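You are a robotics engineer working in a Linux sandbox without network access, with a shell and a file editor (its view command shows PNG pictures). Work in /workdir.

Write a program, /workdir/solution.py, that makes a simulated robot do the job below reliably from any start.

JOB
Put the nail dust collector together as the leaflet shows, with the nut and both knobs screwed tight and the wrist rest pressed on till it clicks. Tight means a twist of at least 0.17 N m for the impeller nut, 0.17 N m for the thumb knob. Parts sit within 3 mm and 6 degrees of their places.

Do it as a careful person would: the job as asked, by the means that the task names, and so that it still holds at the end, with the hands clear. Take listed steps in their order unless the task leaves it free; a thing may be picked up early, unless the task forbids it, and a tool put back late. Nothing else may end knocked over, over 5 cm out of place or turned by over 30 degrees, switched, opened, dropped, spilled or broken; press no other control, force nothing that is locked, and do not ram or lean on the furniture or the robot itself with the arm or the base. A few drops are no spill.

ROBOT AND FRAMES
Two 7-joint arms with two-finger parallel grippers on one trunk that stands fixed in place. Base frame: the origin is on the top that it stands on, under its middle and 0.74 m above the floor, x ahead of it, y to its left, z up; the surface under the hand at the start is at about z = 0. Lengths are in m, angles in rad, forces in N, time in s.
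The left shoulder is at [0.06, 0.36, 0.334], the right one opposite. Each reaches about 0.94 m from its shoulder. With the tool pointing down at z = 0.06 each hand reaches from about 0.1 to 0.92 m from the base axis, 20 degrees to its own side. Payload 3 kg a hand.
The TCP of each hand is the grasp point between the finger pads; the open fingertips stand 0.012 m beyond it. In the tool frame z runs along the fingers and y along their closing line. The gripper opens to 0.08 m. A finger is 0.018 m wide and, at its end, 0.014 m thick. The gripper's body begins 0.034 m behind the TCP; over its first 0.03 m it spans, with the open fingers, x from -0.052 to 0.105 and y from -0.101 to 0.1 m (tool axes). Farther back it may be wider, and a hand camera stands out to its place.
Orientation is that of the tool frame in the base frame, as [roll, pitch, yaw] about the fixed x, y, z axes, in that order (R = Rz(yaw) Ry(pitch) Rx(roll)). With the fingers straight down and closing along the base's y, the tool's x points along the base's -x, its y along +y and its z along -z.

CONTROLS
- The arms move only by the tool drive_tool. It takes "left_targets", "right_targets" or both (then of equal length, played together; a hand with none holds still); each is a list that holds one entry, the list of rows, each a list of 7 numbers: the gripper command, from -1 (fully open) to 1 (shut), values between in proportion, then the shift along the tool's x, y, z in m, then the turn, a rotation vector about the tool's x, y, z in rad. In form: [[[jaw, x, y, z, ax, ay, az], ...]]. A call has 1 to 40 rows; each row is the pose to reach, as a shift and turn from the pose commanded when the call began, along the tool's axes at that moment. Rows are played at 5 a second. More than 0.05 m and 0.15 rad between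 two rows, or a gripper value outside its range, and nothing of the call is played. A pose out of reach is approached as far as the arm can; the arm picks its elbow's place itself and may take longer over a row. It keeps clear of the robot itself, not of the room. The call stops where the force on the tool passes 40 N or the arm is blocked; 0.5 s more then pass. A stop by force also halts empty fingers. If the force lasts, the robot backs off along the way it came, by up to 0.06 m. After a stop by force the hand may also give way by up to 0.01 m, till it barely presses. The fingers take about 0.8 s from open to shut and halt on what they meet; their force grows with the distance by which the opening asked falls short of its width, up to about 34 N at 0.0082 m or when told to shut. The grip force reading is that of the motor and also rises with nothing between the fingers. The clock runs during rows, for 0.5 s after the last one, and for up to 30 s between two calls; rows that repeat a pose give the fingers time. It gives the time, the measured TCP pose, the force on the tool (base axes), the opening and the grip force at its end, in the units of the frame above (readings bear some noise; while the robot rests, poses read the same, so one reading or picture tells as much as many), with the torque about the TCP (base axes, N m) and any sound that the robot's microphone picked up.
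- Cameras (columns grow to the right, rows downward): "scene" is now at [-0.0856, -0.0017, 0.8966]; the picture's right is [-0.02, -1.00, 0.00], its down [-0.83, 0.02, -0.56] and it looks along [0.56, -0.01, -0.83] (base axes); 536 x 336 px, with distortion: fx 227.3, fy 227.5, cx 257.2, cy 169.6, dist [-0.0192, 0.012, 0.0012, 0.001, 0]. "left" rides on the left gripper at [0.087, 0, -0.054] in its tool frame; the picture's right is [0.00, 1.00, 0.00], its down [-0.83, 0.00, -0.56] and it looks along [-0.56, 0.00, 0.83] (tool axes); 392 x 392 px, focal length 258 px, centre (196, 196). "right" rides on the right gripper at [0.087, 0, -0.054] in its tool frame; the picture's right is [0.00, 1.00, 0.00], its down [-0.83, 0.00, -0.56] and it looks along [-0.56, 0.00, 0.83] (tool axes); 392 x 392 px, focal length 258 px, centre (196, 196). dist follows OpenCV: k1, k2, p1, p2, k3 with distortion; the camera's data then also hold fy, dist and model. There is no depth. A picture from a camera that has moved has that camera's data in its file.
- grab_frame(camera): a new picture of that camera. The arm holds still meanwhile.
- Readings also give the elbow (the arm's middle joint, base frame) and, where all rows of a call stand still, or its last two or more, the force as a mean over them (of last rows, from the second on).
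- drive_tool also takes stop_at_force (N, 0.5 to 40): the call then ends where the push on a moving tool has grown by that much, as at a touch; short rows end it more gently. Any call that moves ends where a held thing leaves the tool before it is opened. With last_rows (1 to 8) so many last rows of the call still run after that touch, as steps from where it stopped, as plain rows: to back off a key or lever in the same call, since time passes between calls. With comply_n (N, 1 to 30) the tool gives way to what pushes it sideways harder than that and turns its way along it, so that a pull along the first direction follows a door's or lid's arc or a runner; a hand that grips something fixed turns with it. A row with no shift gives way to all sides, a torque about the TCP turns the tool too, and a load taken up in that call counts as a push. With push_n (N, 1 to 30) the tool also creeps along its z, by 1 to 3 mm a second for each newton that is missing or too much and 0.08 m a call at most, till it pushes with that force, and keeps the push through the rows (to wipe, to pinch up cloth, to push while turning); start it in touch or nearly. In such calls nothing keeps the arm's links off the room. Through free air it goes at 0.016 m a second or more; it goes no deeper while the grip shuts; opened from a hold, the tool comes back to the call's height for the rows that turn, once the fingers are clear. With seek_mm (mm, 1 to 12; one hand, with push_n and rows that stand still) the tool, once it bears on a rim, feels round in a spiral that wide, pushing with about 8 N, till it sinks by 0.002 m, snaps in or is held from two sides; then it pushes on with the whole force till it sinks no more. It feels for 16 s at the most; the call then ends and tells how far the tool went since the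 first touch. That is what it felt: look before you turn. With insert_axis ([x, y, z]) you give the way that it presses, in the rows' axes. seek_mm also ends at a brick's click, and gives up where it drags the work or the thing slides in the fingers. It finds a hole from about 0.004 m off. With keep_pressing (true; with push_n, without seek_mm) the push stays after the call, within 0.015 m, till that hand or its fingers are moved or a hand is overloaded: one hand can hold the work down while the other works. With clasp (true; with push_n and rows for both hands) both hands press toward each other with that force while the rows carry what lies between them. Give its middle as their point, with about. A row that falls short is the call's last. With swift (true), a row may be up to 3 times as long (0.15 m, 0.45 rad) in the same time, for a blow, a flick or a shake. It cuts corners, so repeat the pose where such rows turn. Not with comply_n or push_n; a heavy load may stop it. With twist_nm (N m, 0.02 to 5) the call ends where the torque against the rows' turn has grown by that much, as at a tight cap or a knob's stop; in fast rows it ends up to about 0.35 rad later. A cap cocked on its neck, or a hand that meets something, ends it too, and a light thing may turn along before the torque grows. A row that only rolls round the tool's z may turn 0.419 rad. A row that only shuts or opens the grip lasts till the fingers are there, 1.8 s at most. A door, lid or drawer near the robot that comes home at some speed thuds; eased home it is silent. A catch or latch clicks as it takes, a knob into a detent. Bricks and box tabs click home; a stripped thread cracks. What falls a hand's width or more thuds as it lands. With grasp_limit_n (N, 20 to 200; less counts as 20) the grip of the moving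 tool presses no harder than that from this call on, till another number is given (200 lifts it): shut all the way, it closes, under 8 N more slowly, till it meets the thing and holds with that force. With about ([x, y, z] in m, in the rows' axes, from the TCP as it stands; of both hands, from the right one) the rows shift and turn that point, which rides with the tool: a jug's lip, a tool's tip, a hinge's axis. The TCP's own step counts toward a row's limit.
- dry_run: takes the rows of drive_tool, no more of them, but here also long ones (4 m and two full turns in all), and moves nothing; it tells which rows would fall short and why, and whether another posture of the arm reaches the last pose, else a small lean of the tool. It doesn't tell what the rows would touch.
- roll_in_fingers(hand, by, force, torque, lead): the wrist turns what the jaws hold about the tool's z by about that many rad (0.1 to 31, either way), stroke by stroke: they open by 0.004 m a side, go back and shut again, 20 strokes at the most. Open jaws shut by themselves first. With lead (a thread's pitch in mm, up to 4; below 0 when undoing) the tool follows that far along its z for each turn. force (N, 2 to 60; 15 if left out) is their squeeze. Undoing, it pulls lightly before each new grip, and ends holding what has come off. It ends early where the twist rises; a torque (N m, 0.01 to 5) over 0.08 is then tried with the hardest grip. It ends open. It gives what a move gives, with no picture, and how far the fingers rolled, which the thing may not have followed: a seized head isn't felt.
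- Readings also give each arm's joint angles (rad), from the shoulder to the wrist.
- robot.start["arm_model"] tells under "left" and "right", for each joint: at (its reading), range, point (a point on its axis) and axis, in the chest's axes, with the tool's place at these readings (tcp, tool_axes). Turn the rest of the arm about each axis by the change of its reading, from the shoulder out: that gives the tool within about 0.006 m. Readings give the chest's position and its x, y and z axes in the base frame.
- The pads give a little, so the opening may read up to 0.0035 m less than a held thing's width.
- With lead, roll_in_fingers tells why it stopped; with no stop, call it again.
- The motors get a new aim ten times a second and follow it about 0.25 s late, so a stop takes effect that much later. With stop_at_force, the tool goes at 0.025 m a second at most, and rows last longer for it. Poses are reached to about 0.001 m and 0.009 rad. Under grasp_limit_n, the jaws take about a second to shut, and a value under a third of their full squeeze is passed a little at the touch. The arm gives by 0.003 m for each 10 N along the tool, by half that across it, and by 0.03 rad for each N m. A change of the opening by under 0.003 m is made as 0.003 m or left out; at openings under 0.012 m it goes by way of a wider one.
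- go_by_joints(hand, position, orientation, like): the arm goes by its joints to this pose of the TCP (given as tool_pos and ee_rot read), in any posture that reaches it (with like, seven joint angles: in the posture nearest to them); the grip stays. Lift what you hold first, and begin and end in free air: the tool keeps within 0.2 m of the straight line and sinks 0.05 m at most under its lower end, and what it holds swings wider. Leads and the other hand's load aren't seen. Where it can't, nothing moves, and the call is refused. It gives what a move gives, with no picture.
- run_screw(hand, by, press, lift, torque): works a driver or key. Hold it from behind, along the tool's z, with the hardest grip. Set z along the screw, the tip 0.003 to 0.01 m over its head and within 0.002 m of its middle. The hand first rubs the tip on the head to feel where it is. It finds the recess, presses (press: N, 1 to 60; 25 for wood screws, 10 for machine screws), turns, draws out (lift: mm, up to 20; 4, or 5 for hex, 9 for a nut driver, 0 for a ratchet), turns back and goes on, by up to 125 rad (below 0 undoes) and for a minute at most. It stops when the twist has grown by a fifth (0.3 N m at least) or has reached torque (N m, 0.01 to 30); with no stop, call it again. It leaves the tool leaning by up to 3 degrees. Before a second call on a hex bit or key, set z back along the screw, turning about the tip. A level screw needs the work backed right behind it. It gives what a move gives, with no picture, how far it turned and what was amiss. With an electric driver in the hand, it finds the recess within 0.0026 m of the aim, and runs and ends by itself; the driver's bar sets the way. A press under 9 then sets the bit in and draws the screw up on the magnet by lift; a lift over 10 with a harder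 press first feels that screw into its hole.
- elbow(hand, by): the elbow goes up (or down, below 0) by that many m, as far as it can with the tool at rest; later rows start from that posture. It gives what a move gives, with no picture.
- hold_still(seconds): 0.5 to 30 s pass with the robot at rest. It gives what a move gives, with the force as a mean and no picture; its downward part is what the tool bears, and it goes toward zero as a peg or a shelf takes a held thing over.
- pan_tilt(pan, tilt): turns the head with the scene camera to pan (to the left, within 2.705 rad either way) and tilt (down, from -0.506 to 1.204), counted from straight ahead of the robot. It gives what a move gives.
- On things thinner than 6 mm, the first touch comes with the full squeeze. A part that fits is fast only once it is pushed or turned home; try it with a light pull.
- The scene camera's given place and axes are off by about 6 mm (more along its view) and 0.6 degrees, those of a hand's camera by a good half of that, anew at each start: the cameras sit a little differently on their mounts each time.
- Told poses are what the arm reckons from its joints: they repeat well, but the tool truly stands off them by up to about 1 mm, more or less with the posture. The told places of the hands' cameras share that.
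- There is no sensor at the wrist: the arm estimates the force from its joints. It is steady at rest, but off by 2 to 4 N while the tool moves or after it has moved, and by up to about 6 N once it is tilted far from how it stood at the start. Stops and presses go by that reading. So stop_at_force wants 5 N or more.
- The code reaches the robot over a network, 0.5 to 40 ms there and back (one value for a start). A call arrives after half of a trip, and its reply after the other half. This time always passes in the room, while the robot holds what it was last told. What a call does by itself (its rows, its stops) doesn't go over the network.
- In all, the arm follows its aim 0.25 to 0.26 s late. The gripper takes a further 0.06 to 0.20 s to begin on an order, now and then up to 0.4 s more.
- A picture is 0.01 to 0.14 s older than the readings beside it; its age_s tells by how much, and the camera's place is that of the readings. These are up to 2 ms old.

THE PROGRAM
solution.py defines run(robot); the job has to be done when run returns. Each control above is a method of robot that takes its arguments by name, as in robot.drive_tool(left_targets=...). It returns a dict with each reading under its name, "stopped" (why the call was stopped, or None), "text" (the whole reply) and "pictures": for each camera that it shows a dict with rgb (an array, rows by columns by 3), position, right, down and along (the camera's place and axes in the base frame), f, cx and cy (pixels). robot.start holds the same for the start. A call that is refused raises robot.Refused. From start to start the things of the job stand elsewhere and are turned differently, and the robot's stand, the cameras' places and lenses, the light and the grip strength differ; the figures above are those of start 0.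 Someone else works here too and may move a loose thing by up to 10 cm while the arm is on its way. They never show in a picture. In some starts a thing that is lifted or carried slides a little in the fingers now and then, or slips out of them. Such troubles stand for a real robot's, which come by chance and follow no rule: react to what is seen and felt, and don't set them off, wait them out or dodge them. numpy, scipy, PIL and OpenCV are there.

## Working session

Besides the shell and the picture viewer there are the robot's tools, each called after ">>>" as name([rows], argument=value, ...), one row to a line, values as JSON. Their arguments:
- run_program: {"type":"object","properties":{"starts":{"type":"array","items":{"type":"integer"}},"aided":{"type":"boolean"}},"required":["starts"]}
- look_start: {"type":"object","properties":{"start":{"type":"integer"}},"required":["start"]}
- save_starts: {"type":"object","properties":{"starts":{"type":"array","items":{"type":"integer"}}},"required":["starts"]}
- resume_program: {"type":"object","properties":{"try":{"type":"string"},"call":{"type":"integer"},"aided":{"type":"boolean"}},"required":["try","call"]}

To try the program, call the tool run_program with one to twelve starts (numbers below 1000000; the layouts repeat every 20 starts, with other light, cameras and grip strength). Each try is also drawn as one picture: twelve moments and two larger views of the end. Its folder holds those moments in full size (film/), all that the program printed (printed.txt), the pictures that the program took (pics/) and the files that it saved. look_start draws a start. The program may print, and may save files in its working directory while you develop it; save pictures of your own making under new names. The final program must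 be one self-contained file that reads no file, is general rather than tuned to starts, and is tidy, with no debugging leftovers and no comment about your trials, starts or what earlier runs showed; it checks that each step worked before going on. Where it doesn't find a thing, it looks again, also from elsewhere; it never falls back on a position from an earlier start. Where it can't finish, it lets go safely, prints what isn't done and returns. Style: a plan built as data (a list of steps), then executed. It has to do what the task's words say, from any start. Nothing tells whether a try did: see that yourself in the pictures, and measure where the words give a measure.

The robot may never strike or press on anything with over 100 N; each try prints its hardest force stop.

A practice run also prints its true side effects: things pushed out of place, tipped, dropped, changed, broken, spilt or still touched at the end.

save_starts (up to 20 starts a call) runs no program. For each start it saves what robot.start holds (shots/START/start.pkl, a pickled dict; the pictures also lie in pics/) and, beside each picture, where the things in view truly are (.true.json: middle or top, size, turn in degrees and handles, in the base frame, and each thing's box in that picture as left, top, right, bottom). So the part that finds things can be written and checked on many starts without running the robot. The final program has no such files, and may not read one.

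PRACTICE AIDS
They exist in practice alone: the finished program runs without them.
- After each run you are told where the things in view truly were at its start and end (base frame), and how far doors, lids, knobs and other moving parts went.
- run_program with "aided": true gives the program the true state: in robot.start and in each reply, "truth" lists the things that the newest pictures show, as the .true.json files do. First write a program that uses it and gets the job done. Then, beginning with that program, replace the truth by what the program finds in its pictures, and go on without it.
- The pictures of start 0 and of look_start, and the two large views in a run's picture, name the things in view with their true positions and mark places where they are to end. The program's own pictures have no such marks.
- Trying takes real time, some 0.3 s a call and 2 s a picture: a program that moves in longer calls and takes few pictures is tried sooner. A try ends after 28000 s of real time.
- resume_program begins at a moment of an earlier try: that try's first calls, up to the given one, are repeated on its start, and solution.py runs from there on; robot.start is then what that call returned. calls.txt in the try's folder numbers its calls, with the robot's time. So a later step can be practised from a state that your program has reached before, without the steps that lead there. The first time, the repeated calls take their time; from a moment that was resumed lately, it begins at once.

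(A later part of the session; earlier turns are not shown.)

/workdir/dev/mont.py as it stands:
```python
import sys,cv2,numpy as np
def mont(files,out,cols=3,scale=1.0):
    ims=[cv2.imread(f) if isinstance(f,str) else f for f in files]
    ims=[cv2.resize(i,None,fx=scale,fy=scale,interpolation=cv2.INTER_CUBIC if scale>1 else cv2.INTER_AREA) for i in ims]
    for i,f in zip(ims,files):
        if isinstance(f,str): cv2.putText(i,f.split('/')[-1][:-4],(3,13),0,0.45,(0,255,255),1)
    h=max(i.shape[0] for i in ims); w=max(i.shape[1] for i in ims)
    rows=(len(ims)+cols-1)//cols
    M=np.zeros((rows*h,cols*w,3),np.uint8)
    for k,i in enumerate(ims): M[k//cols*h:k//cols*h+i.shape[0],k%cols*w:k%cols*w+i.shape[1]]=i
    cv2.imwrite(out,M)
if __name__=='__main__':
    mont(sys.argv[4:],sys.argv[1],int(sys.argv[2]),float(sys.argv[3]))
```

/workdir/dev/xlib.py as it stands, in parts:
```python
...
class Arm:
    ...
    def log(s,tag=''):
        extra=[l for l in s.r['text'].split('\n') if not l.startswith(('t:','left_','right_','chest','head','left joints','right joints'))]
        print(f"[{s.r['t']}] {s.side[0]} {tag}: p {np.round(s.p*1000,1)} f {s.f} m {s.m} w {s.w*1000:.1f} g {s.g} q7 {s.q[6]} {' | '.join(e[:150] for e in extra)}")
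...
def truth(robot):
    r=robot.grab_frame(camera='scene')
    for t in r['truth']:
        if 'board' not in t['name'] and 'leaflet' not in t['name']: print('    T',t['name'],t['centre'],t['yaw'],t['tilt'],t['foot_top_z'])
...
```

View /workdir/pics/a.png

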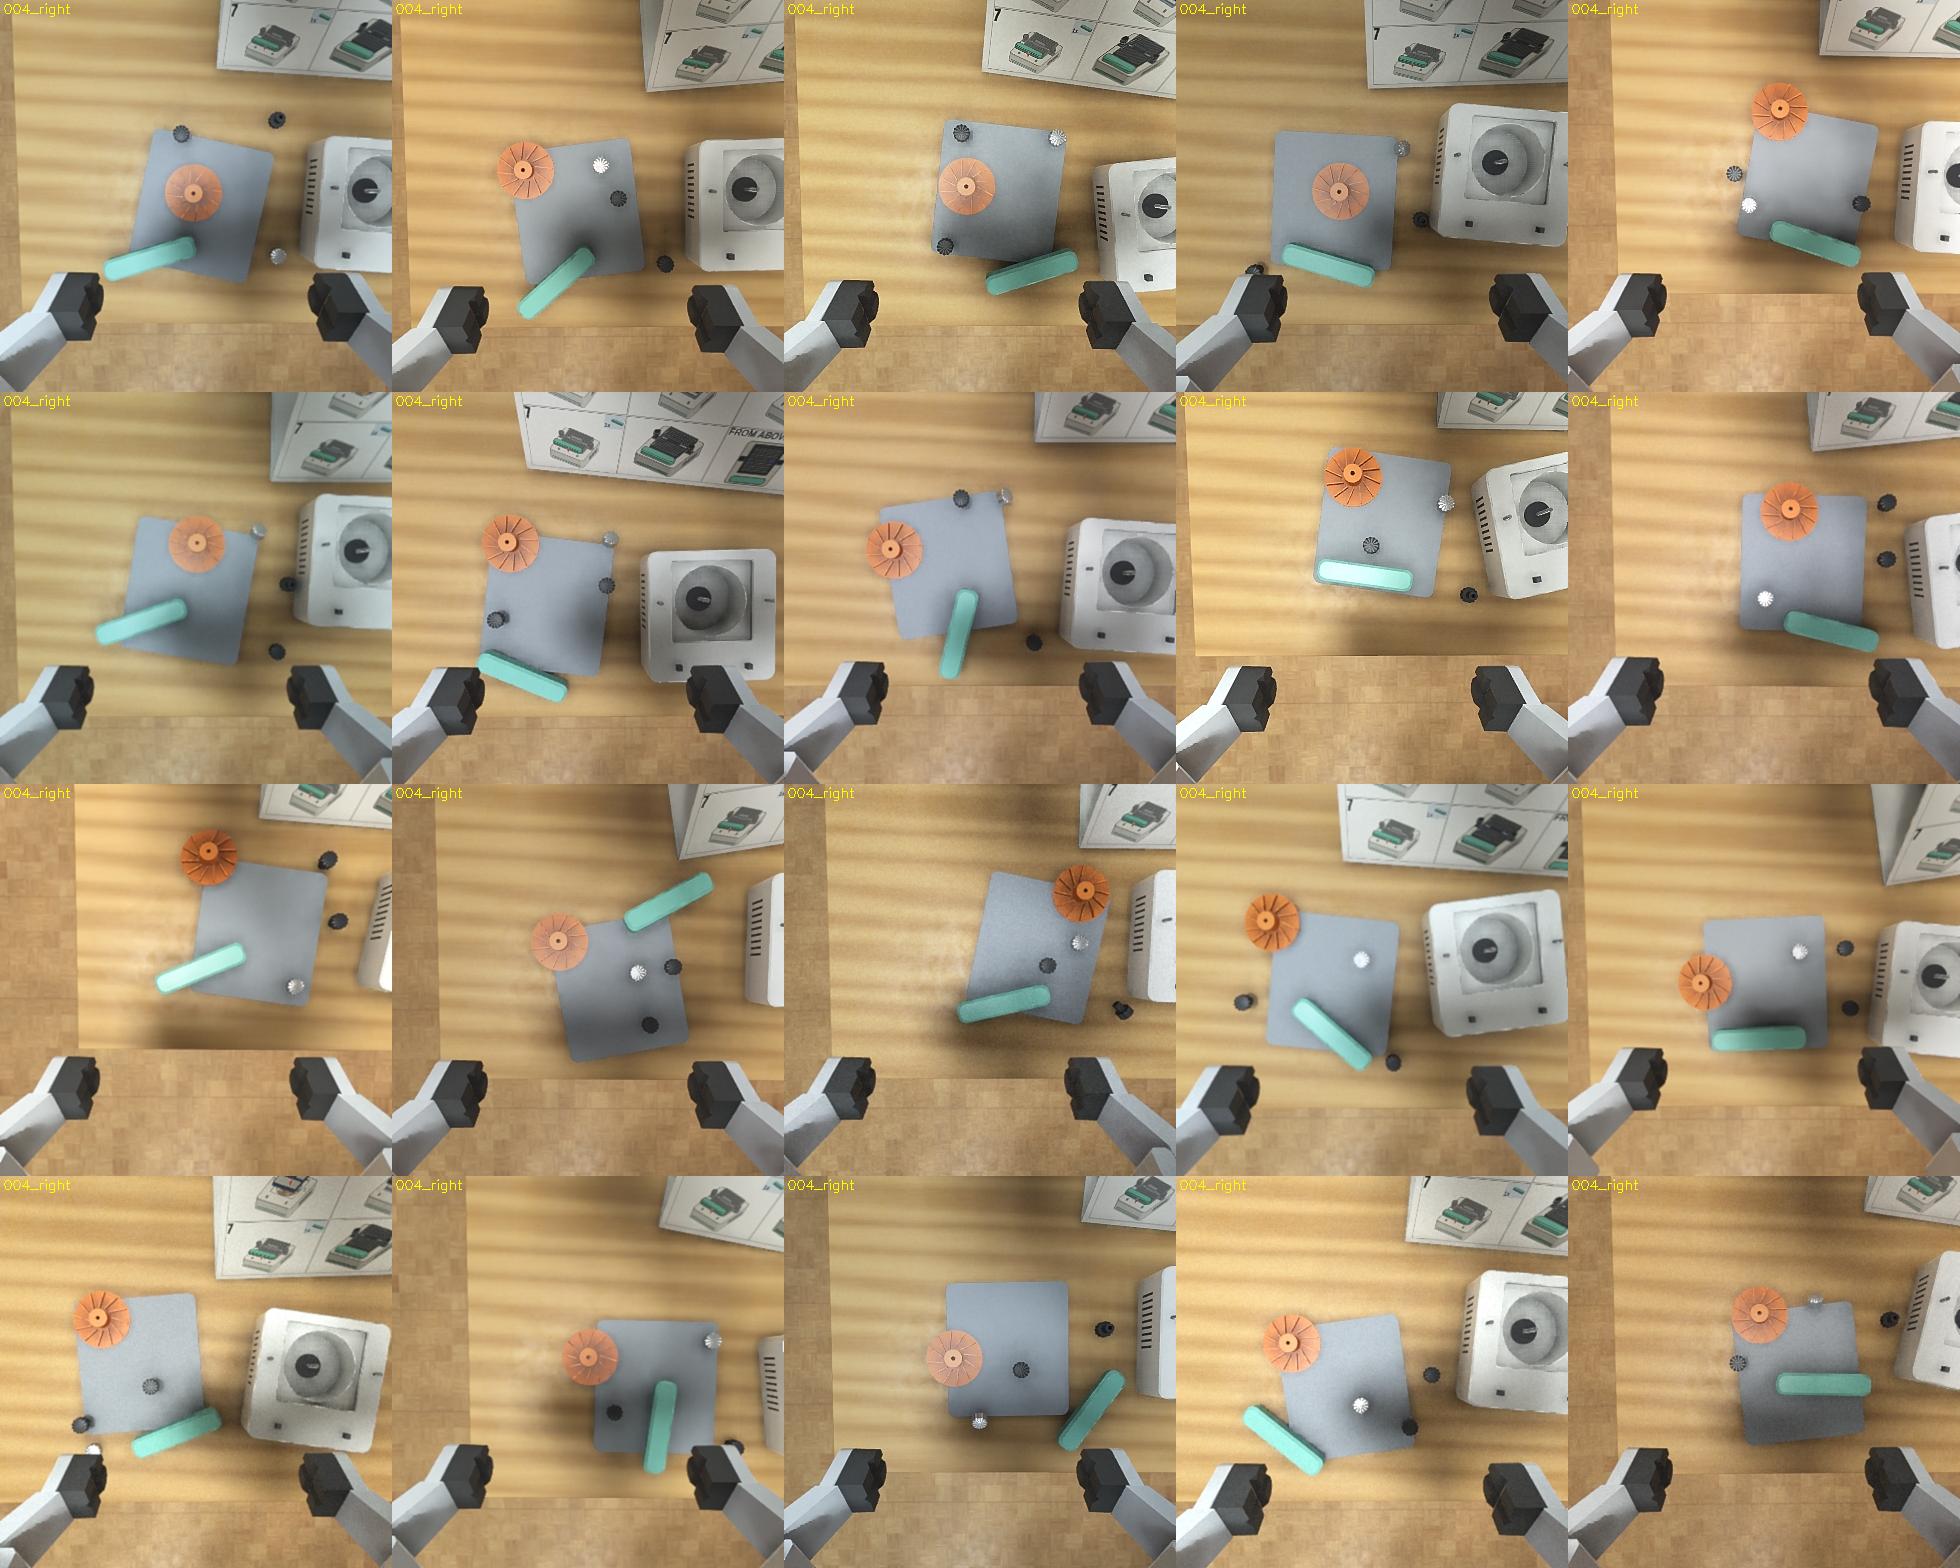

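View /workdir/pics/b.png

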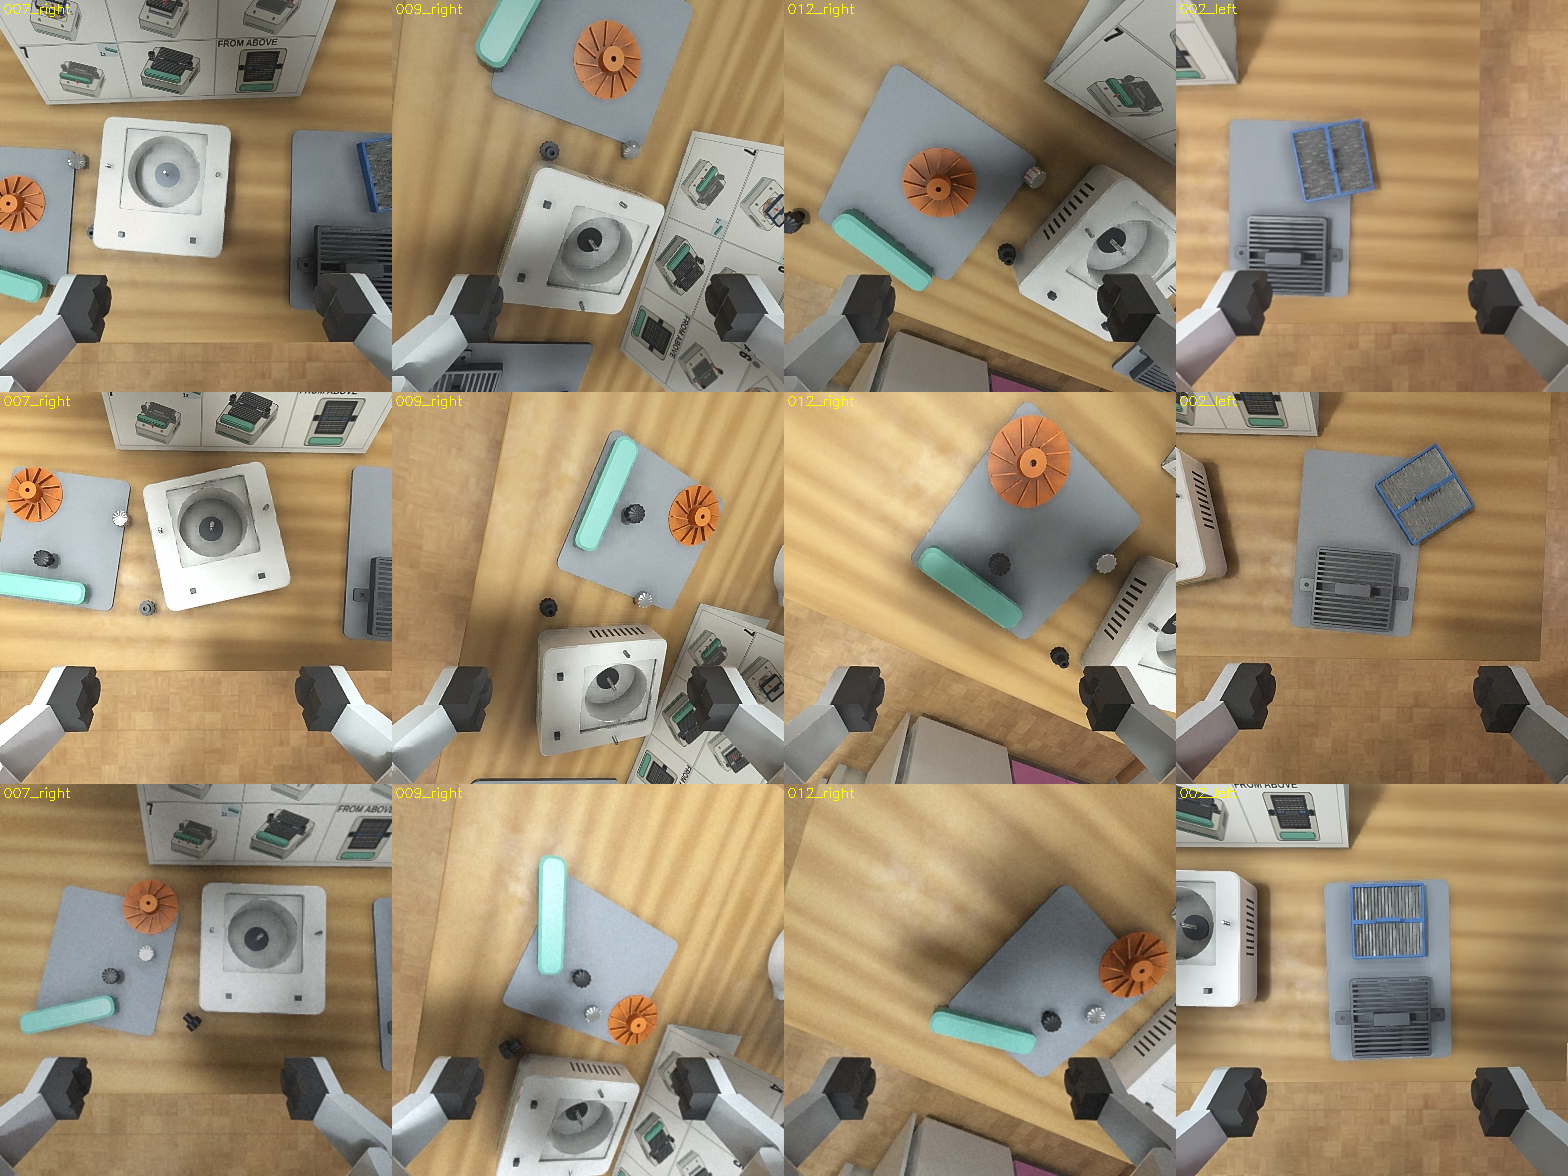

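```bash
cd /workdir; python3 - <<'EOF'
import pickle,numpy as np
s=pickle.load(open('shots/0/start.pkl','rb'))
print(s.keys())
for h in ('right',):
    m=s['arm_model'][h]
    print(m)
print(s['right_joint angles'],s['right_tool_pos'],s['right_elbow'])
print(s['pictures']['right'].keys())
EOF
ls runs/010_start0/pics runs/009_start0/pics runs/008_start0/pics| grep -v json | tr '\n' ' '; cat runs/010_start0/printed.txt | cut -c1-260 | grep -v '^    T' | head -60
```

```text
dict_keys(['stopped', 'text', 't', 'left_tool_pos', 'left_ee_rot', 'left_ft_force', 'left_moment', 'left_gripper_width', 'left_grip_force', 'left_joint angles', 'left_elbow', 'right_tool_pos', 'right_ee_rot', 'right_ft_force', 'right_moment', 'right_gripper_width', 'right_grip_force', 'right_joint angles', 'right_elbow', 'chest position', 'chest axes', 'head pan, tilt', 'pictures', 'arm_model'])
{'at': [0.10105, -0.35657, 0.12689, 2.42967, 0.05044, 1.0664, 0.19478], 'range': [[-2.86234, 2.86234], [-1.72788, 1.72788], [-2.86234, 2.86234], [0.10472, 3.03687], [-2.86234, 2.86234], [-0.57596, 3.12414], [-3.64774, 2.07694]], 'point': [[0.06, -0.36, 0.0], [0.06, -0.36, 0.0], [-0.0497, -0.3711, 0.2962], [0.0255, -0.353, 0.3247], [0.3935, -0.2758, 0.2113], [0.3935, -0.2758, 0.2113], [0.4798, -0.2587, 0.1043]], 'axis': [[0.0, 0.0, 1.0], [-0.1008, 0.9949, 0.0], [-0.3473, -0.0352, 0.9371], [-0.2181, 0.9749, -0.0442], [0.8587, 0.1702, -0.4833], [-0.1944, 0.9809, 0.0], [-0.0001, 0.0, -1.0]], 'slides': [False, False, False, False, False, False, False], 'tcp': [0.4798, -0.2587, 0.0043], 'tool_axes': [[-1.0, -0.0009, 0.0001], [-0.0009, 1.0, 0.0], [-0.0001, 0.0, -1.0]]}
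[0.101, -0.356, 0.127, 2.429, 0.051, 1.066, 0.195] [0.4799, -0.2586, 0.3382] [0.0261, -0.3532, 0.6589]
dict_keys(['position', 'right', 'down', 'along', 'f', 'cx', 'cy', 'age_s', 'rgb'])
runs/008_start0/pics: 000_left.png 000_right.png 000_scene.png 020_right.png 024_right.png 026_left.png 029_left.png 043_right.png 047_right.png 049_left.png 052_left.png  runs/009_start0/pics: 000_left.png 000_right.png 000_scene.png 010_right.png 012_right.png 019_right.png 022_right.png 025_scene.png 026_right.png 033_right.png 036_right.png 045_right.png 047_right.png 051_right.png 052_scene.png 055_right.png 056_scene.png 059_right.png 060_scene.png 063_right.png 064_scene.png  runs/010_start0/pics: 065_scene.png 071_right.png 072_scene.png 078_right.png 079_scene.png 084_left.png 088_left.png 093_left.png 097_left.png 098_scene.png 105_left.png 110_left.png 117_left.png 119_left.png 122_left.png 123_scene.png 130_right.png 133_right.png 140_right.png 142_right.png 144_scene.png 147_right.png 148_scene.png 150_right.png 157_right.png 161_right.png 163_right.png 164_scene.png 167_right.png 168_scene.png 179_right.png 180_scene.png [162.7] r start: p [513.  -75.5  54.1] f [ 0.4  0.3 -0.3] m [ 0.05 -0.12  0.09] w 38.2 g 0.0 q7 0.469 
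[232.2] r roll: p [512.4 -75.1  52.2] f [ 0.2  0.7 -0.3] m [ 0.15  0.03 -0.01] w 38.5 g 0.2 q7 0.037 fingers rolled: 14.556 | strokes: 8 | stopped: the twist at the wrist rose to the torque asked for
t: 232.2
left_tool_pos: [0.4504, 0.35, 0.3004]
left_ee_rot: [-3.141, 0.0, -3.141]
left_ft_force: [0.9, -0.6, 0.9]
left_mean force: [0.88, -0.63, 0.87]
left_moment: [0.01, 0.21, -0.15]
left_gripper_width: 0.0799
left_grip_force: 0.1
left_joint angles: [0.202, -0.452, -0.171, 2.611, -0.091, 0.977, 0.098]
left_elbow: [-0.0011, 0.3871, 0.6539]
right_tool_pos: [0.5124, -0.0751, 0.0522]
right_ee_rot: [-3.128, -0.024, -2.639]
right_ft_force: [0.2, 0.7, -0.3]
right_mean force: [0.27, 0.72, -0.32]
right_moment: [0.15, 0.03, -0.01]
right_gripper_width: 0.0385
right_grip_force: 0.2
right_joint angles: [0.637, 0.478, -0.066, 2.239, 0.042, 0.452, 0.037]
right_elbow: [0.2389, -0.2351, 0.5769]
chest position: [-0.0001, -0.0002, 0.3341]
chest axes: [[1.0, 0.0, 0.0], [0.0, 1.0, 0.0], [0.0, 0.0, 1.0]]
head pan, tilt: [-0.023, 0.976]
fingers rolled: 14.556
strokes: 8
stopped: the twist at the wrist rose to the torque asked for
[233.3] r grip: p [512.4 -75.1  52.2] f [ 0.1  0.2 -0.2] m [ 0.06 -0.07 -0.05] w 23.4 g 33.9 q7 0.035 
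[234.4] r twist 0.03: p [512.4 -75.1  52.2] f [ 1.5  0.7 -0.6] m [0.26 0.19 0.32] w 23.4 g 34.2 q7 0.049 
   turned [-0.0015  0.0023  0.021 ]
[235.1] r back: p [512.5 -75.1  52.2] f [ 0.5 -0.6 -0.6] m [ 0.33  0.01 -0.09] w 23.4 g 33.7 q7 0.04 
[247.4] l filter top: p [453.8 322.9  34.4] f [-1.9 -0.9  6.7] m [-0.06  0.11 -0.18] w 30.2 g 0.0 q7 -0.967 stopped in row 14 (left hand): the force on the tool changed by as much as was asked; the commanded pose now lies on the row's line, as far along as t
[249.2] l gripped: p [454.7 322.9  35.3] f [-0.6 -1.2  0.2] m [-0.01 -0.05 -0.16] w 5.0 g 33.9 q7 -0.963 
[255.7] l over: p [513.2 -75.1  96.2] f [-0.4 -1.   0.9] m [ 0.05 -0.13 -0.03] w 5.0 g 34.2 q7 -0.85 
[258.2] l down zg 29.3: p [513.6 -75.3  83.3] f [ 0.6 -0.3  2.2] m [-0.02  0.02 -0.12] w 5.0 g 34.6 q7 -0.845 stopped in row 10 (left hand): the force on the tool changed by as much as was asked; the commanded pose now lies on the row's line, as far along as t
[272.8] l grille top: p [637.9 274.2  33.4] f [-0.4 -2.1  0.9] m [ 0.04  0.06 -0.11] w 35.3 g 0.0 q7 -1.508 stopped in row 14 (left hand): the force on the tool changed by as much as was asked; the commanded pose now lies on the row's line, as far along as t
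[274.6] l gripped: p [637.7 274.1  34.8] f [ 0.4 -1.4  0. ] m [ 0.02  0.11 -0.12] w 18.7 g 34.1 q7 -1.508 
[282.0] l over: p [512.7 -75.8 114. ] f [ 1.1 -2.6 -0.2] m [ 0.11  0.01 -0.16] w 18.7 g 34.2 q7 -0.827 
[285.7] l down zg 28.8: p [513.5 -75.2  88.8] f [ 0.  -1.4  1.9] m [-0.11  0.01  0.03] w 18.7 g 34.5 q7 -0.829 stopped in row 16 (left hand): the force on the tool changed by as much as was asked; the commanded pose now lies on the row's line, as far along as 
[296.5] r at knob: p [ 426.5 -366.6   33.1] f [0.5 1.3 0.9] m [-0.13 -0.01  0.1 ] w 40.3 g 0.1 q7 -0.246 
[297.6] r gripped: p [ 426.5 -366.6   33.1] f [0.5 1.3 1.4] m [-0.13 -0.01  0.09] w 23.4 g 33.6 q7 -0.246 
[303.4] r over stud: p [ 507.9 -152.9  107.6] f [-0.1  0.3  1.7] m [-0.07 -0.23  0.19] w 23.4 g 33.8 q7 0.398 
[305.1] r down; zg 27.1: p [ 508.1 -152.4  101.7] f [ 0.  -0.1  1.3] m [ 0.   -0.15  0.2 ] w 23.4 g 33.7 q7 0.396 stopped in row 6 (right hand): the force on the tool changed by as much as was asked; the commanded pose now lies on the row's line, as far along 
[310.4] r seek: p [ 507.4 -152.2   97.2] f [0.  1.4 0.7] m [-0.13 -0.17  0.22] w 23.4 g 34.0 q7 0.391 the right tool went since the first touch: [-0.0007, 0.0, -0.0046] | stopped in row 2 (right hand): it sank and bears again, or is held from two sides; the co
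[374.8] r roll: p [ 506.5 -153.2   94.5] f [ 0.9  1.8 -1.5] m [-0.12  0.07  0.08] w 37.4 g 0.0 q7 2.066 fingers rolled: 17.802 | strokes: 7
[383.4] r gripped: p [ 621.9 -418.    28.3] f [ 0.2 -0.5  2.3] m [ 0.13 -0.1   0.23] w 33.1 g 34.0 q7 0.599 
[390.7] r over: p [606.9 -81.5  96.1] f [-0.2  0.4 -0.6] m [ 0.14 -0.05  0.02] w 0.0 g 26.3 q7 -1.216 
[393.4] r down zg 22.3: p [607.3 -81.7  76.5] f [ 0.5 -0.2  0.4] m [-0.07  0.04  0.17] w 0.0 g 26.5 q7 -1.227 
[400.3] r touch: p [606.7 -81.4  76.6] f [0.2 0.  0.4] m [ 0.06 -0.26 -0.04] w 0.0 g 19.4 q7 -1.218 
[402.4] r push 8: p [607.2 -80.9  72.2] f [-2.5 -0.4  7.9] m [-0.07 -0.14  0.03] w 0.0 g 19.7 q7 -1.222 
[404.5] r push 12: p [607.2 -80.9  72.2] f [-4.5 -1.4 12.4] m [-0.07 -0.11  0.04] w 0.0 g 20.0 q7 -1.222 
[406.6] r push 16: p [607.2 -80.9  72.2] f [-5.3 -1.9 14.5] m [-0.08 -0.11  0.06] w 0.0 g 19.8 q7 -1.22 
[408.8] r push 20: p [607.2 -80.9  72.2] f [-8.2 -3.6 20.9] m [-0.1  -0.07  0.06] w 0.0 g 19.9 q7 -1.22 
[410.9] r push 25: p [607.2 -80.9  72.2] f [-10.2  -4.6  25.6] m [-0.14 -0.02  0.06] w 0.0 g 20.1 q7 -1.22 
[413.0] r push 30: p [607.3 -80.9  72.2] f [-12.1  -5.4  29.9] m [-0.15  0.01  0.09] w 0.0 g 20.1 q7 -1.22 
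```

```bash
cd /workdir; P=runs/010_start0/pics; Q=runs/009_start0/pics; python3 dev/mont.py pics/a.png 4 1.2 $Q/010_right.png $Q/019_right.png $Q/033_right.png $Q/045_right.png $P/088_left.png $P/093_left.png $P/110_left.png $P/117_left.png $P/133_right.png $P/140_right.png $P/157_right.png $P/167_right.png
```

```text
(no output)
```

View /workdir/pics/a.png

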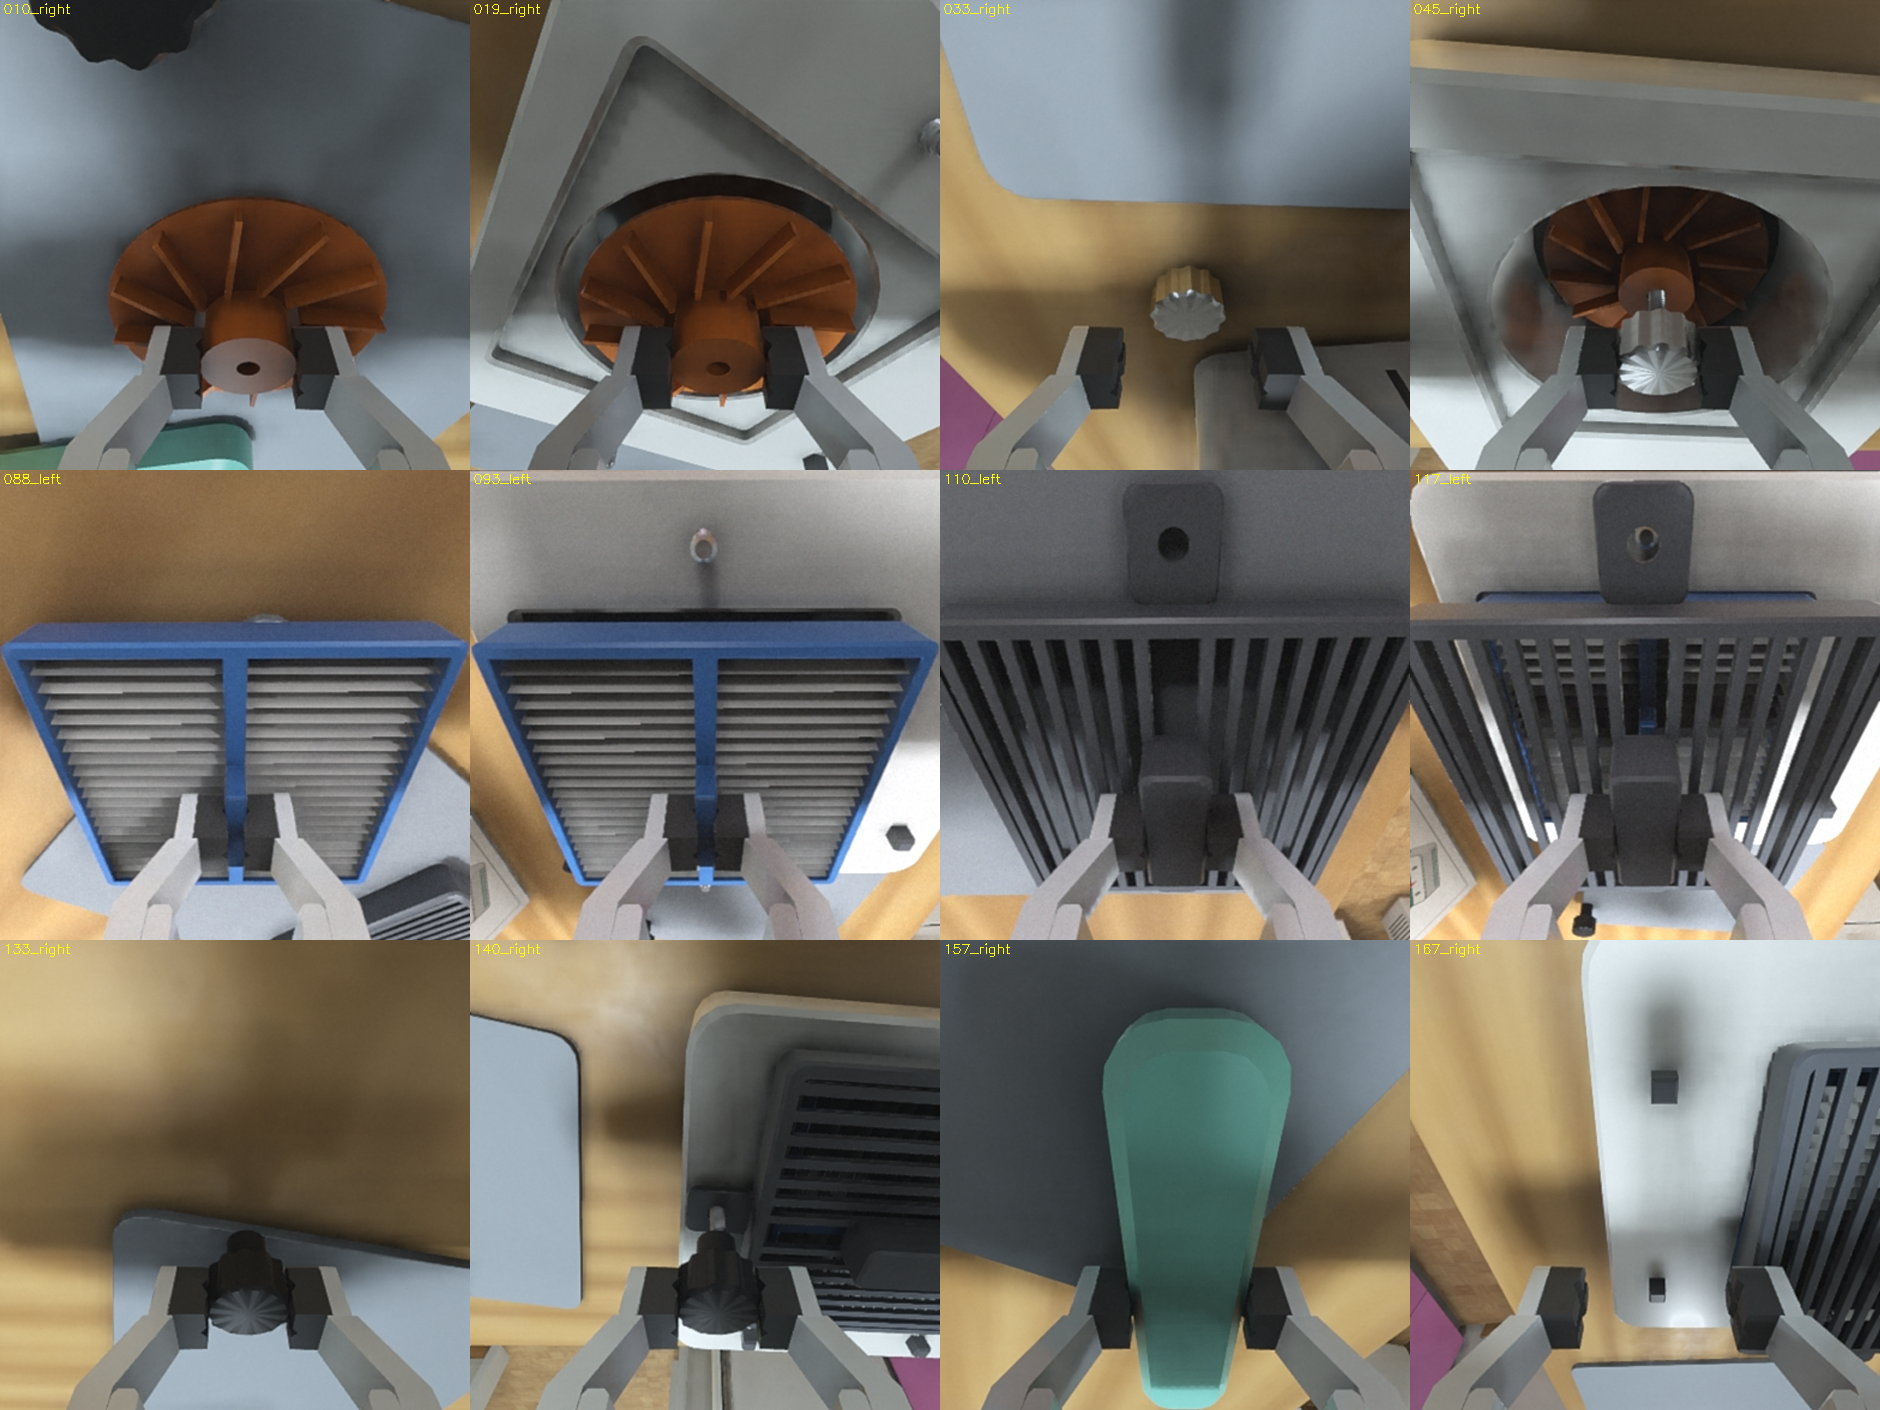

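```bash
cd /workdir; cat > dev/cs.py <<'EOF'
import json,glob,cv2,numpy as np
import matplotlib; matplotlib.use('Agg')
EOF
python3 -c "import matplotlib" 2>&1; cat > dev/cs.py <<'EOF'
import json,glob,cv2,numpy as np
from collections import defaultdict
S=defaultdict(list)
for s in range(20):
    T=json.load(open(f'sv/{s}/truth.json')); things={}
    for v in T.values():
        for t in v or []: things[(t['name'],tuple(t['centre']))]=t
    for f in sorted(glob.glob(f'sv/{s}/pics/0*_[lr]*.png')):
        j=json.load(open(f[:-4]+'.json')); im=cv2.GaussianBlur(cv2.imread(f)[...,::-1].astype(np.float32),(0,0),0.7)
        R=np.array([j['right'],j['down'],j['along']]); p=np.array(j['position'])
        def col(t,loc):
            a=np.radians(t['yaw']); c,s_=np.cos(a),np.sin(a); out=[]
            for x,y,z in loc:
                X=np.array([t['centre'][0]+c*x-s_*y,t['centre'][1]+s_*x+c*y,t['foot_top_z'][0]+z]); Y=R@(X-p); u,v=Y[:2]/Y[2]*j['f']+195.5
                if 5<u<386 and 5<v<250: out.append(im[int(v+.5),int(u+.5)])
            return np.median(out,0) if len(out)>=len(loc)*0.7 else None
        A=np.linspace(0,6.28,20)
        for t in things.values():
            n=t['name']
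            loc={'fan impeller':[(.03*np.cos(a),.03*np.sin(a),.003) for a in A],'wrist rest':[(x,0,.022) for x in np.linspace(-.05,.05,9)],
             'collector housing':[(x,-.06,.06) for x in np.linspace(-.07,.07,9)],'top grille':[(x,y,.014) for x in (-.04,0,.04) for y in np.linspace(-.05,.05,9)],
             'pleated filter':[(x,y,.014) for x in (-.04,0,.04) for y in np.linspace(-.04,.04,8)],
             'filter board':[(x,y,.006) for x in (-.09,.09) for y in np.linspace(-.13,.13,9)],'impeller board':[(x,y,.006) for x in (-.09,0,.09) for y in np.linspace(-.09,.09,5)],
             'dust collector leaflet':[(x,-.0965+z*.47,z) for x in np.linspace(-.2,.2,15) for z in (.015,.03)]}.get(n)
            if loc:
                c=col(t,loc)
                if c is not None: S[n].append(c)
            if n=='impeller board':
                c=col(t,[(x,y,0) for x in (-.2,-.22) for y in np.linspace(-.09,.09,5)])
                if c is not None: S['wood'].append(c)
for n,c in S.items():
    c=np.array(c)+8; u=np.log(c[:,0]/c[:,1]); v=np.log(c[:,2]/c[:,1]); P=[0,5,50,95,100]
    print(f'{n:24}',len(c),'G',np.percentile(c[:,1]-8,P).round(),'r/g',np.percentile(u,P).round(2),'b/g',np.percentile(v,P).round(2))
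EOF
python3 dev/cs.py; python3 dev/mont.py pics/a.png 5 1.0 $(for s in $(seq 0 19); do echo sv/$s/pics/002_left.png; done)
```

```text
Traceback (most recent call last):
  File "<string>", line 1, in <module>
    import matplotlib
ModuleNotFoundError: No module named 'matplotlib'
collector housing        46 G [131. 143. 239. 255. 255.] r/g [-0.07 -0.04 -0.    0.02  0.03] b/g [-0.09 -0.04 -0.    0.01  0.02]
top grille               28 G [ 52.  54.  74.  95. 100.] r/g [-0.09 -0.08 -0.03  0.05  0.07] b/g [-0.01 -0.01  0.04  0.09  0.1 ]
fan impeller             85 G [ 41.  53. 125. 165. 183.] r/g [0.23 0.28 0.44 0.59 0.69] b/g [-0.82 -0.63 -0.39 -0.19 -0.15]
wrist rest               57 G [131. 138. 218. 255. 255.] r/g [-0.46 -0.42 -0.35 -0.18 -0.1 ] b/g [-0.12 -0.11 -0.05 -0.   -0.  ]
impeller board           84 G [117. 122. 161. 196. 215.] r/g [-0.16 -0.14 -0.04  0.04  0.16] b/g [-0.12 -0.08  0.02  0.06  0.07]
pleated filter           25 G [ 95.  99. 118. 137. 139.] r/g [-0.14 -0.11 -0.04  0.02  0.06] b/g [-0.05 -0.05 -0.    0.05  0.06]
wood                     45 G [152. 163. 186. 200. 202.] r/g [0.08 0.11 0.16 0.19 0.2 ] b/g [-0.42 -0.4  -0.33 -0.27 -0.26]
dust collector leaflet   44 G [120. 125. 158. 185. 200.] r/g [-0.03 -0.02  0.01  0.06  0.09] b/g [-0.11 -0.1  -0.07 -0.03  0.  ]
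filter board             26 G [122. 130. 157. 173. 176.] r/g [-0.09 -0.08 -0.05  0.01  0.04] b/g [-0.02 -0.01  0.03  0.09  0.12]
```

View /workdir/pics/a.png

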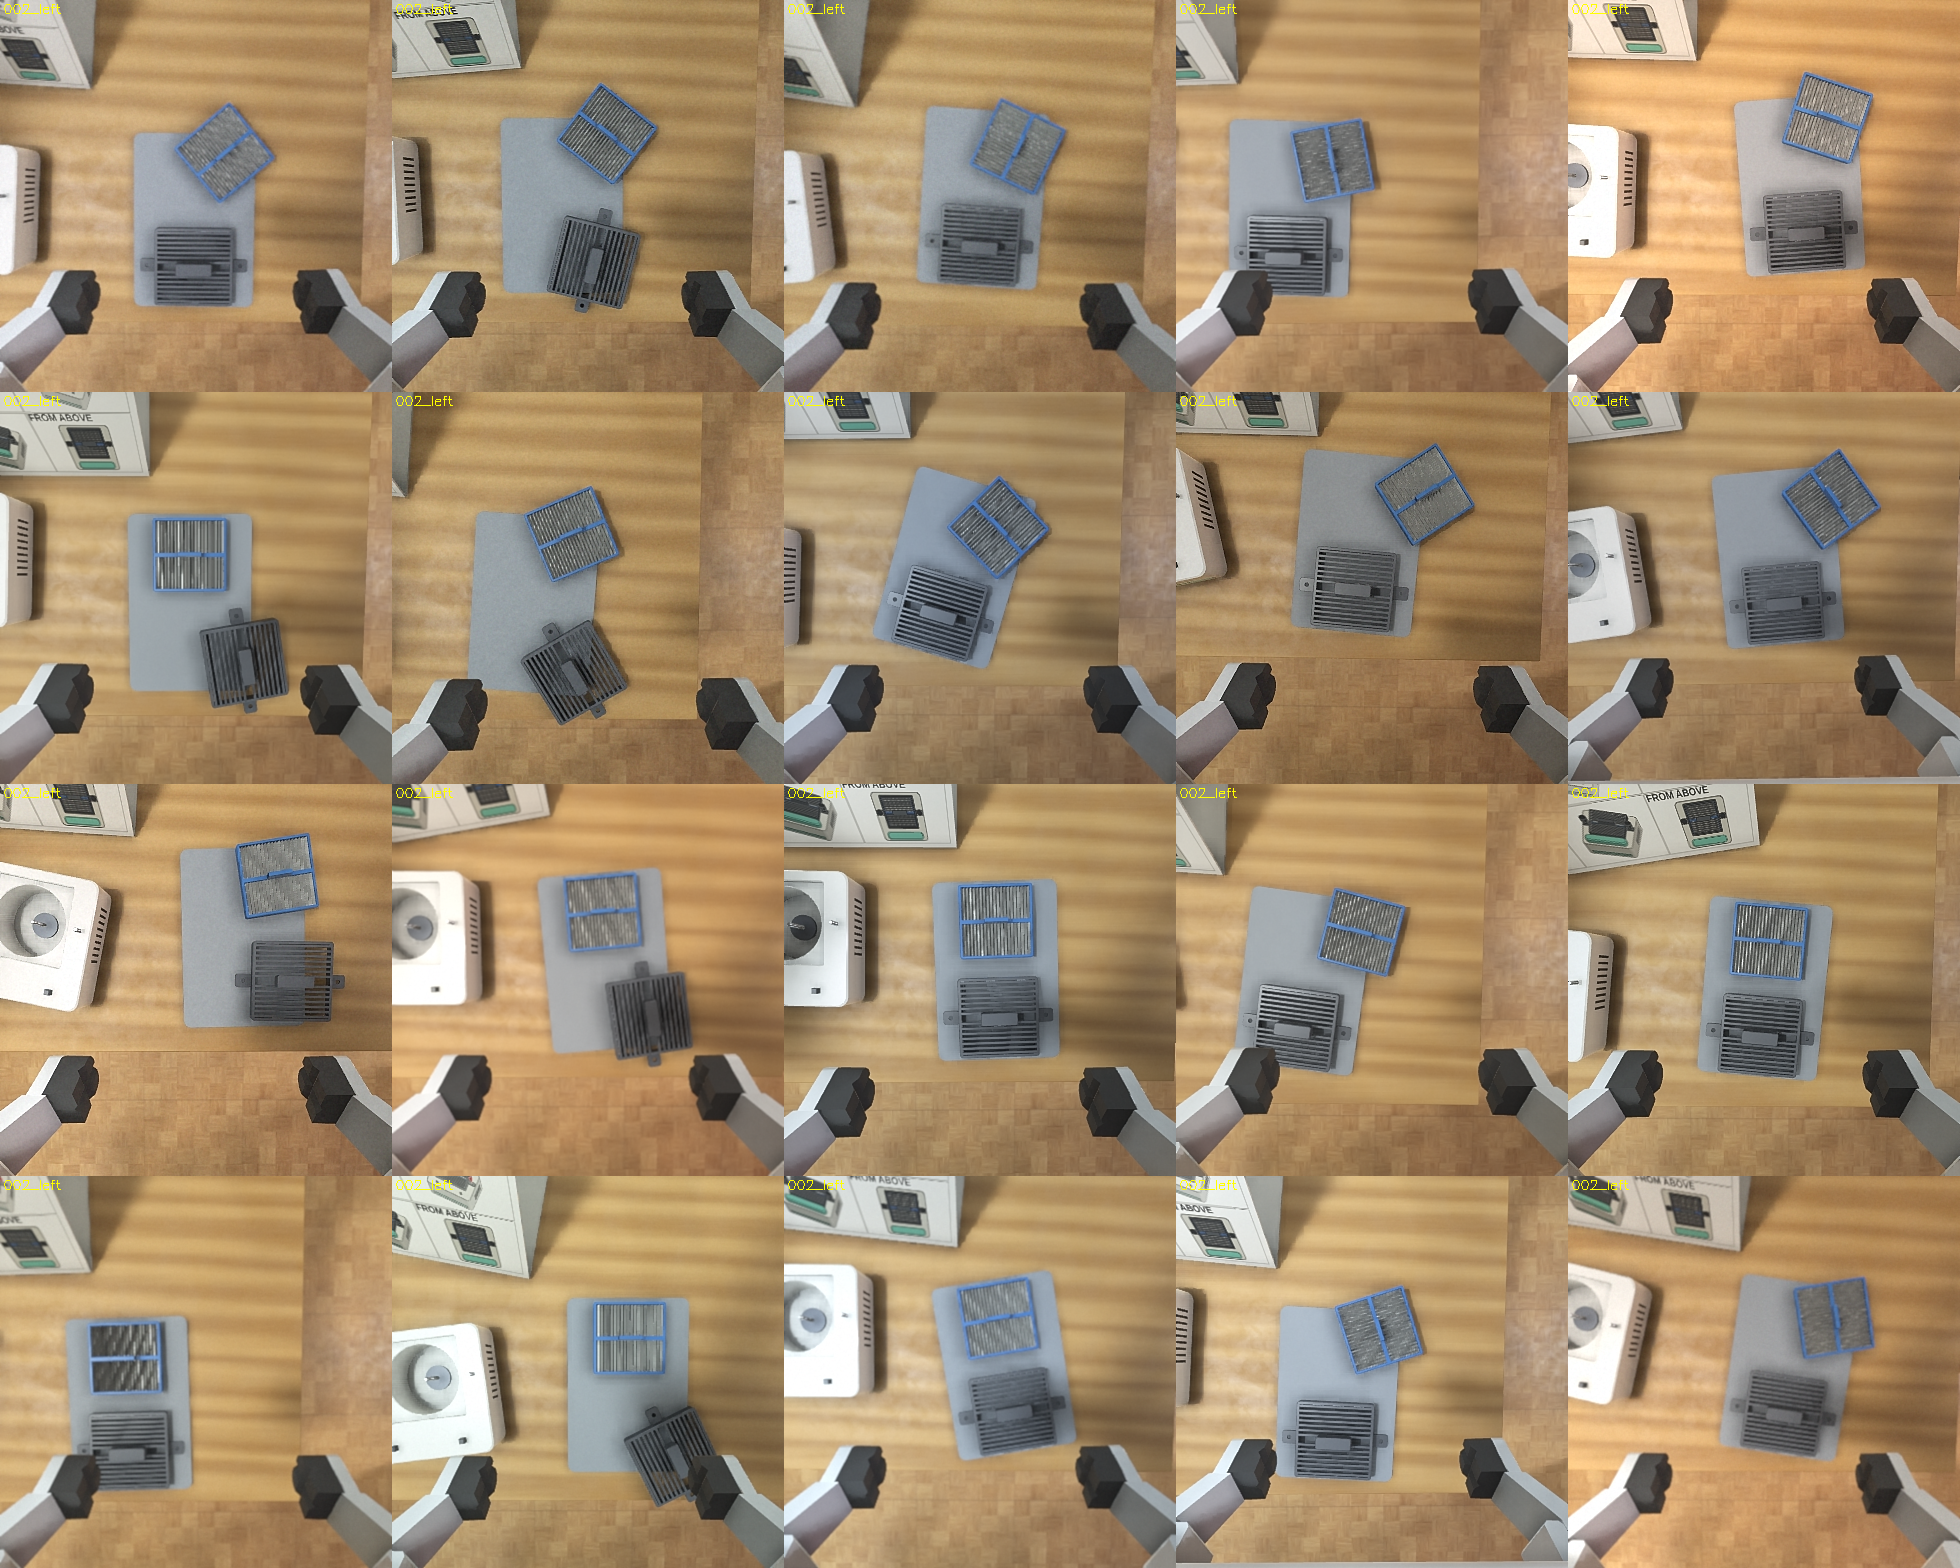

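```bash
cd /workdir; python3 - <<'EOF'
import pickle,numpy as np
from scipy.spatial.transform import Rotation as Rot
for s in range(20):
    S=pickle.load(open(f'shots/{s}/start.pkl','rb')); o=[]
    for h in ('left','right'):
        p=S['pictures'][h]; R=Rot.from_euler('xyz',S[h+'_ee_rot']).as_matrix()
        o.append((np.round(R.T@(np.array(p['position'])-S[h+'_tool_pos'])*1000,1).tolist(),round(p['f'],1),p['cx'],p['rgb'].shape[0],'dist' in p))
    print(s,o,S['chest position'],np.round(S['arm_model']['left']['axis'][6],1))
print(S['arm_model']['left']['range'],S['arm_model']['left']['point'][0])
EOF
```

```text
0 [([84.9, 0.8, -53.7], 257.7, 196.0, 392, False), ([85.8, 0.2, -53.7], 257.7, 196.0, 392, False)] [-0.0001, -0.0002, 0.3341] [-0.  0.  1.]
1 [([84.8, 0.7, -53.9], 257.7, 196.0, 392, False), ([85.9, 0.6, -53.6], 257.7, 196.0, 392, False)] [0.0001, -0.0, 0.3339] [0. 0. 1.]
2 [([84.6, 0.8, -54.0], 257.7, 196.0, 392, False), ([85.7, 0.3, -53.8], 257.7, 196.0, 392, False)] [0.0, 0.0002, 0.3341] [-0. -0.  1.]
3 [([84.9, 0.9, -53.6], 257.7, 196.0, 392, False), ([85.8, 0.4, -53.8], 257.7, 196.0, 392, False)] [0.0001, -0.0002, 0.3341] [-0.  0.  1.]
4 [([84.9, 0.7, -54.1], 257.7, 196.0, 392, False), ([85.9, 0.2, -53.7], 257.7, 196.0, 392, False)] [0.0, 0.0, 0.3338] [ 0. -0.  1.]
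5 [([84.7, 0.8, -53.9], 257.7, 196.0, 392, False), ([85.8, 0.3, -53.9], 257.7, 196.0, 392, False)] [0.0, 0.0001, 0.334] [ 0. -0.  1.]
6 [([85.0, 0.9, -54.0], 257.7, 196.0, 392, False), ([85.9, 0.5, -53.9], 257.7, 196.0, 392, False)] [0.0001, -0.0001, 0.3339] [0. 0. 1.]
7 [([84.9, 1.0, -54.1], 257.7, 196.0, 392, False), ([85.7, 0.0, -53.8], 257.7, 196.0, 392, False)] [0.0, 0.0002, 0.3341] [-0.  0.  1.]
8 [([84.8, 0.5, -53.7], 257.7, 196.0, 392, False), ([85.5, 0.7, -53.6], 257.7, 196.0, 392, False)] [-0.0001, 0.0001, 0.3342] [0. 0. 1.]
9 [([82.9, 1.1, -51.0], 257.7, 196.0, 392, False), ([86.1, 0.5, -53.4], 257.7, 196.0, 392, False)] [0.0002, 0.0, 0.3339] [ 0. -0.  1.]
10 [([84.8, 0.5, -53.7], 257.7, 196.0, 392, False), ([85.4, 0.1, -54.0], 257.7, 196.0, 392, False)] [0.0001, -0.0, 0.334] [-0. -0.  1.]
11 [([85.1, 0.9, -54.2], 257.7, 196.0, 392, False), ([85.6, 0.2, -54.2], 257.7, 196.0, 392, False)] [-0.0, 0.0, 0.3339] [0. 0. 1.]
12 [([84.8, 0.9, -53.9], 257.7, 196.0, 392, False), ([85.9, 0.2, -54.1], 257.7, 196.0, 392, False)] [-0.0001, -0.0001, 0.3339] [-0.  0.  1.]
13 [([85.0, 0.9, -53.7], 257.7, 196.0, 392, False), ([85.6, 0.2, -53.8], 257.7, 196.0, 392, False)] [0.0, -0.0, 0.3341] [-0.  0.  1.]
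14 [([85.0, 0.9, -54.1], 257.7, 196.0, 392, False), ([85.6, 0.2, -53.8], 257.7, 196.0, 392, False)] [0.0001, -0.0, 0.3339] [ 0. -0.  1.]
15 [([84.8, 0.9, -53.9], 257.7, 196.0, 392, False), ([85.9, 0.2, -53.8], 257.7, 196.0, 392, False)] [-0.0002, -0.0, 0.3339] [-0. -0.  1.]
16 [([85.0, 0.9, -53.7], 257.7, 196.0, 392, False), ([85.8, 0.4, -53.5], 257.7, 196.0, 392, False)] [0.0001, 0.0, 0.334] [-0.  0.  1.]
17 [([85.0, 0.8, -53.9], 257.7, 196.0, 392, False), ([85.5, 0.1, -53.8], 257.7, 196.0, 392, False)] [0.0, -0.0003, 0.334] [-0.  0.  1.]
18 [([85.0, 0.6, -53.7], 257.7, 196.0, 392, False), ([85.6, 0.2, -53.8], 257.7, 196.0, 392, False)] [-0.0001, 0.0, 0.3341] [0. 0. 1.]
19 [([85.2, 0.9, -53.9], 257.7, 196.0, 392, False), ([85.8, 0.2, -53.7], 257.7, 196.0, 392, False)] [-0.0, 0.0001, 0.3339] [-0. -0.  1.]
[[-2.86234, 2.86234], [-1.72788, 1.72788], [-2.86234, 2.86234], [0.10472, 3.03687], [-2.86234, 2.86234], [-0.57596, 3.12414], [-3.64774, 2.07694]] [0.06, 0.36, 0.0]
```

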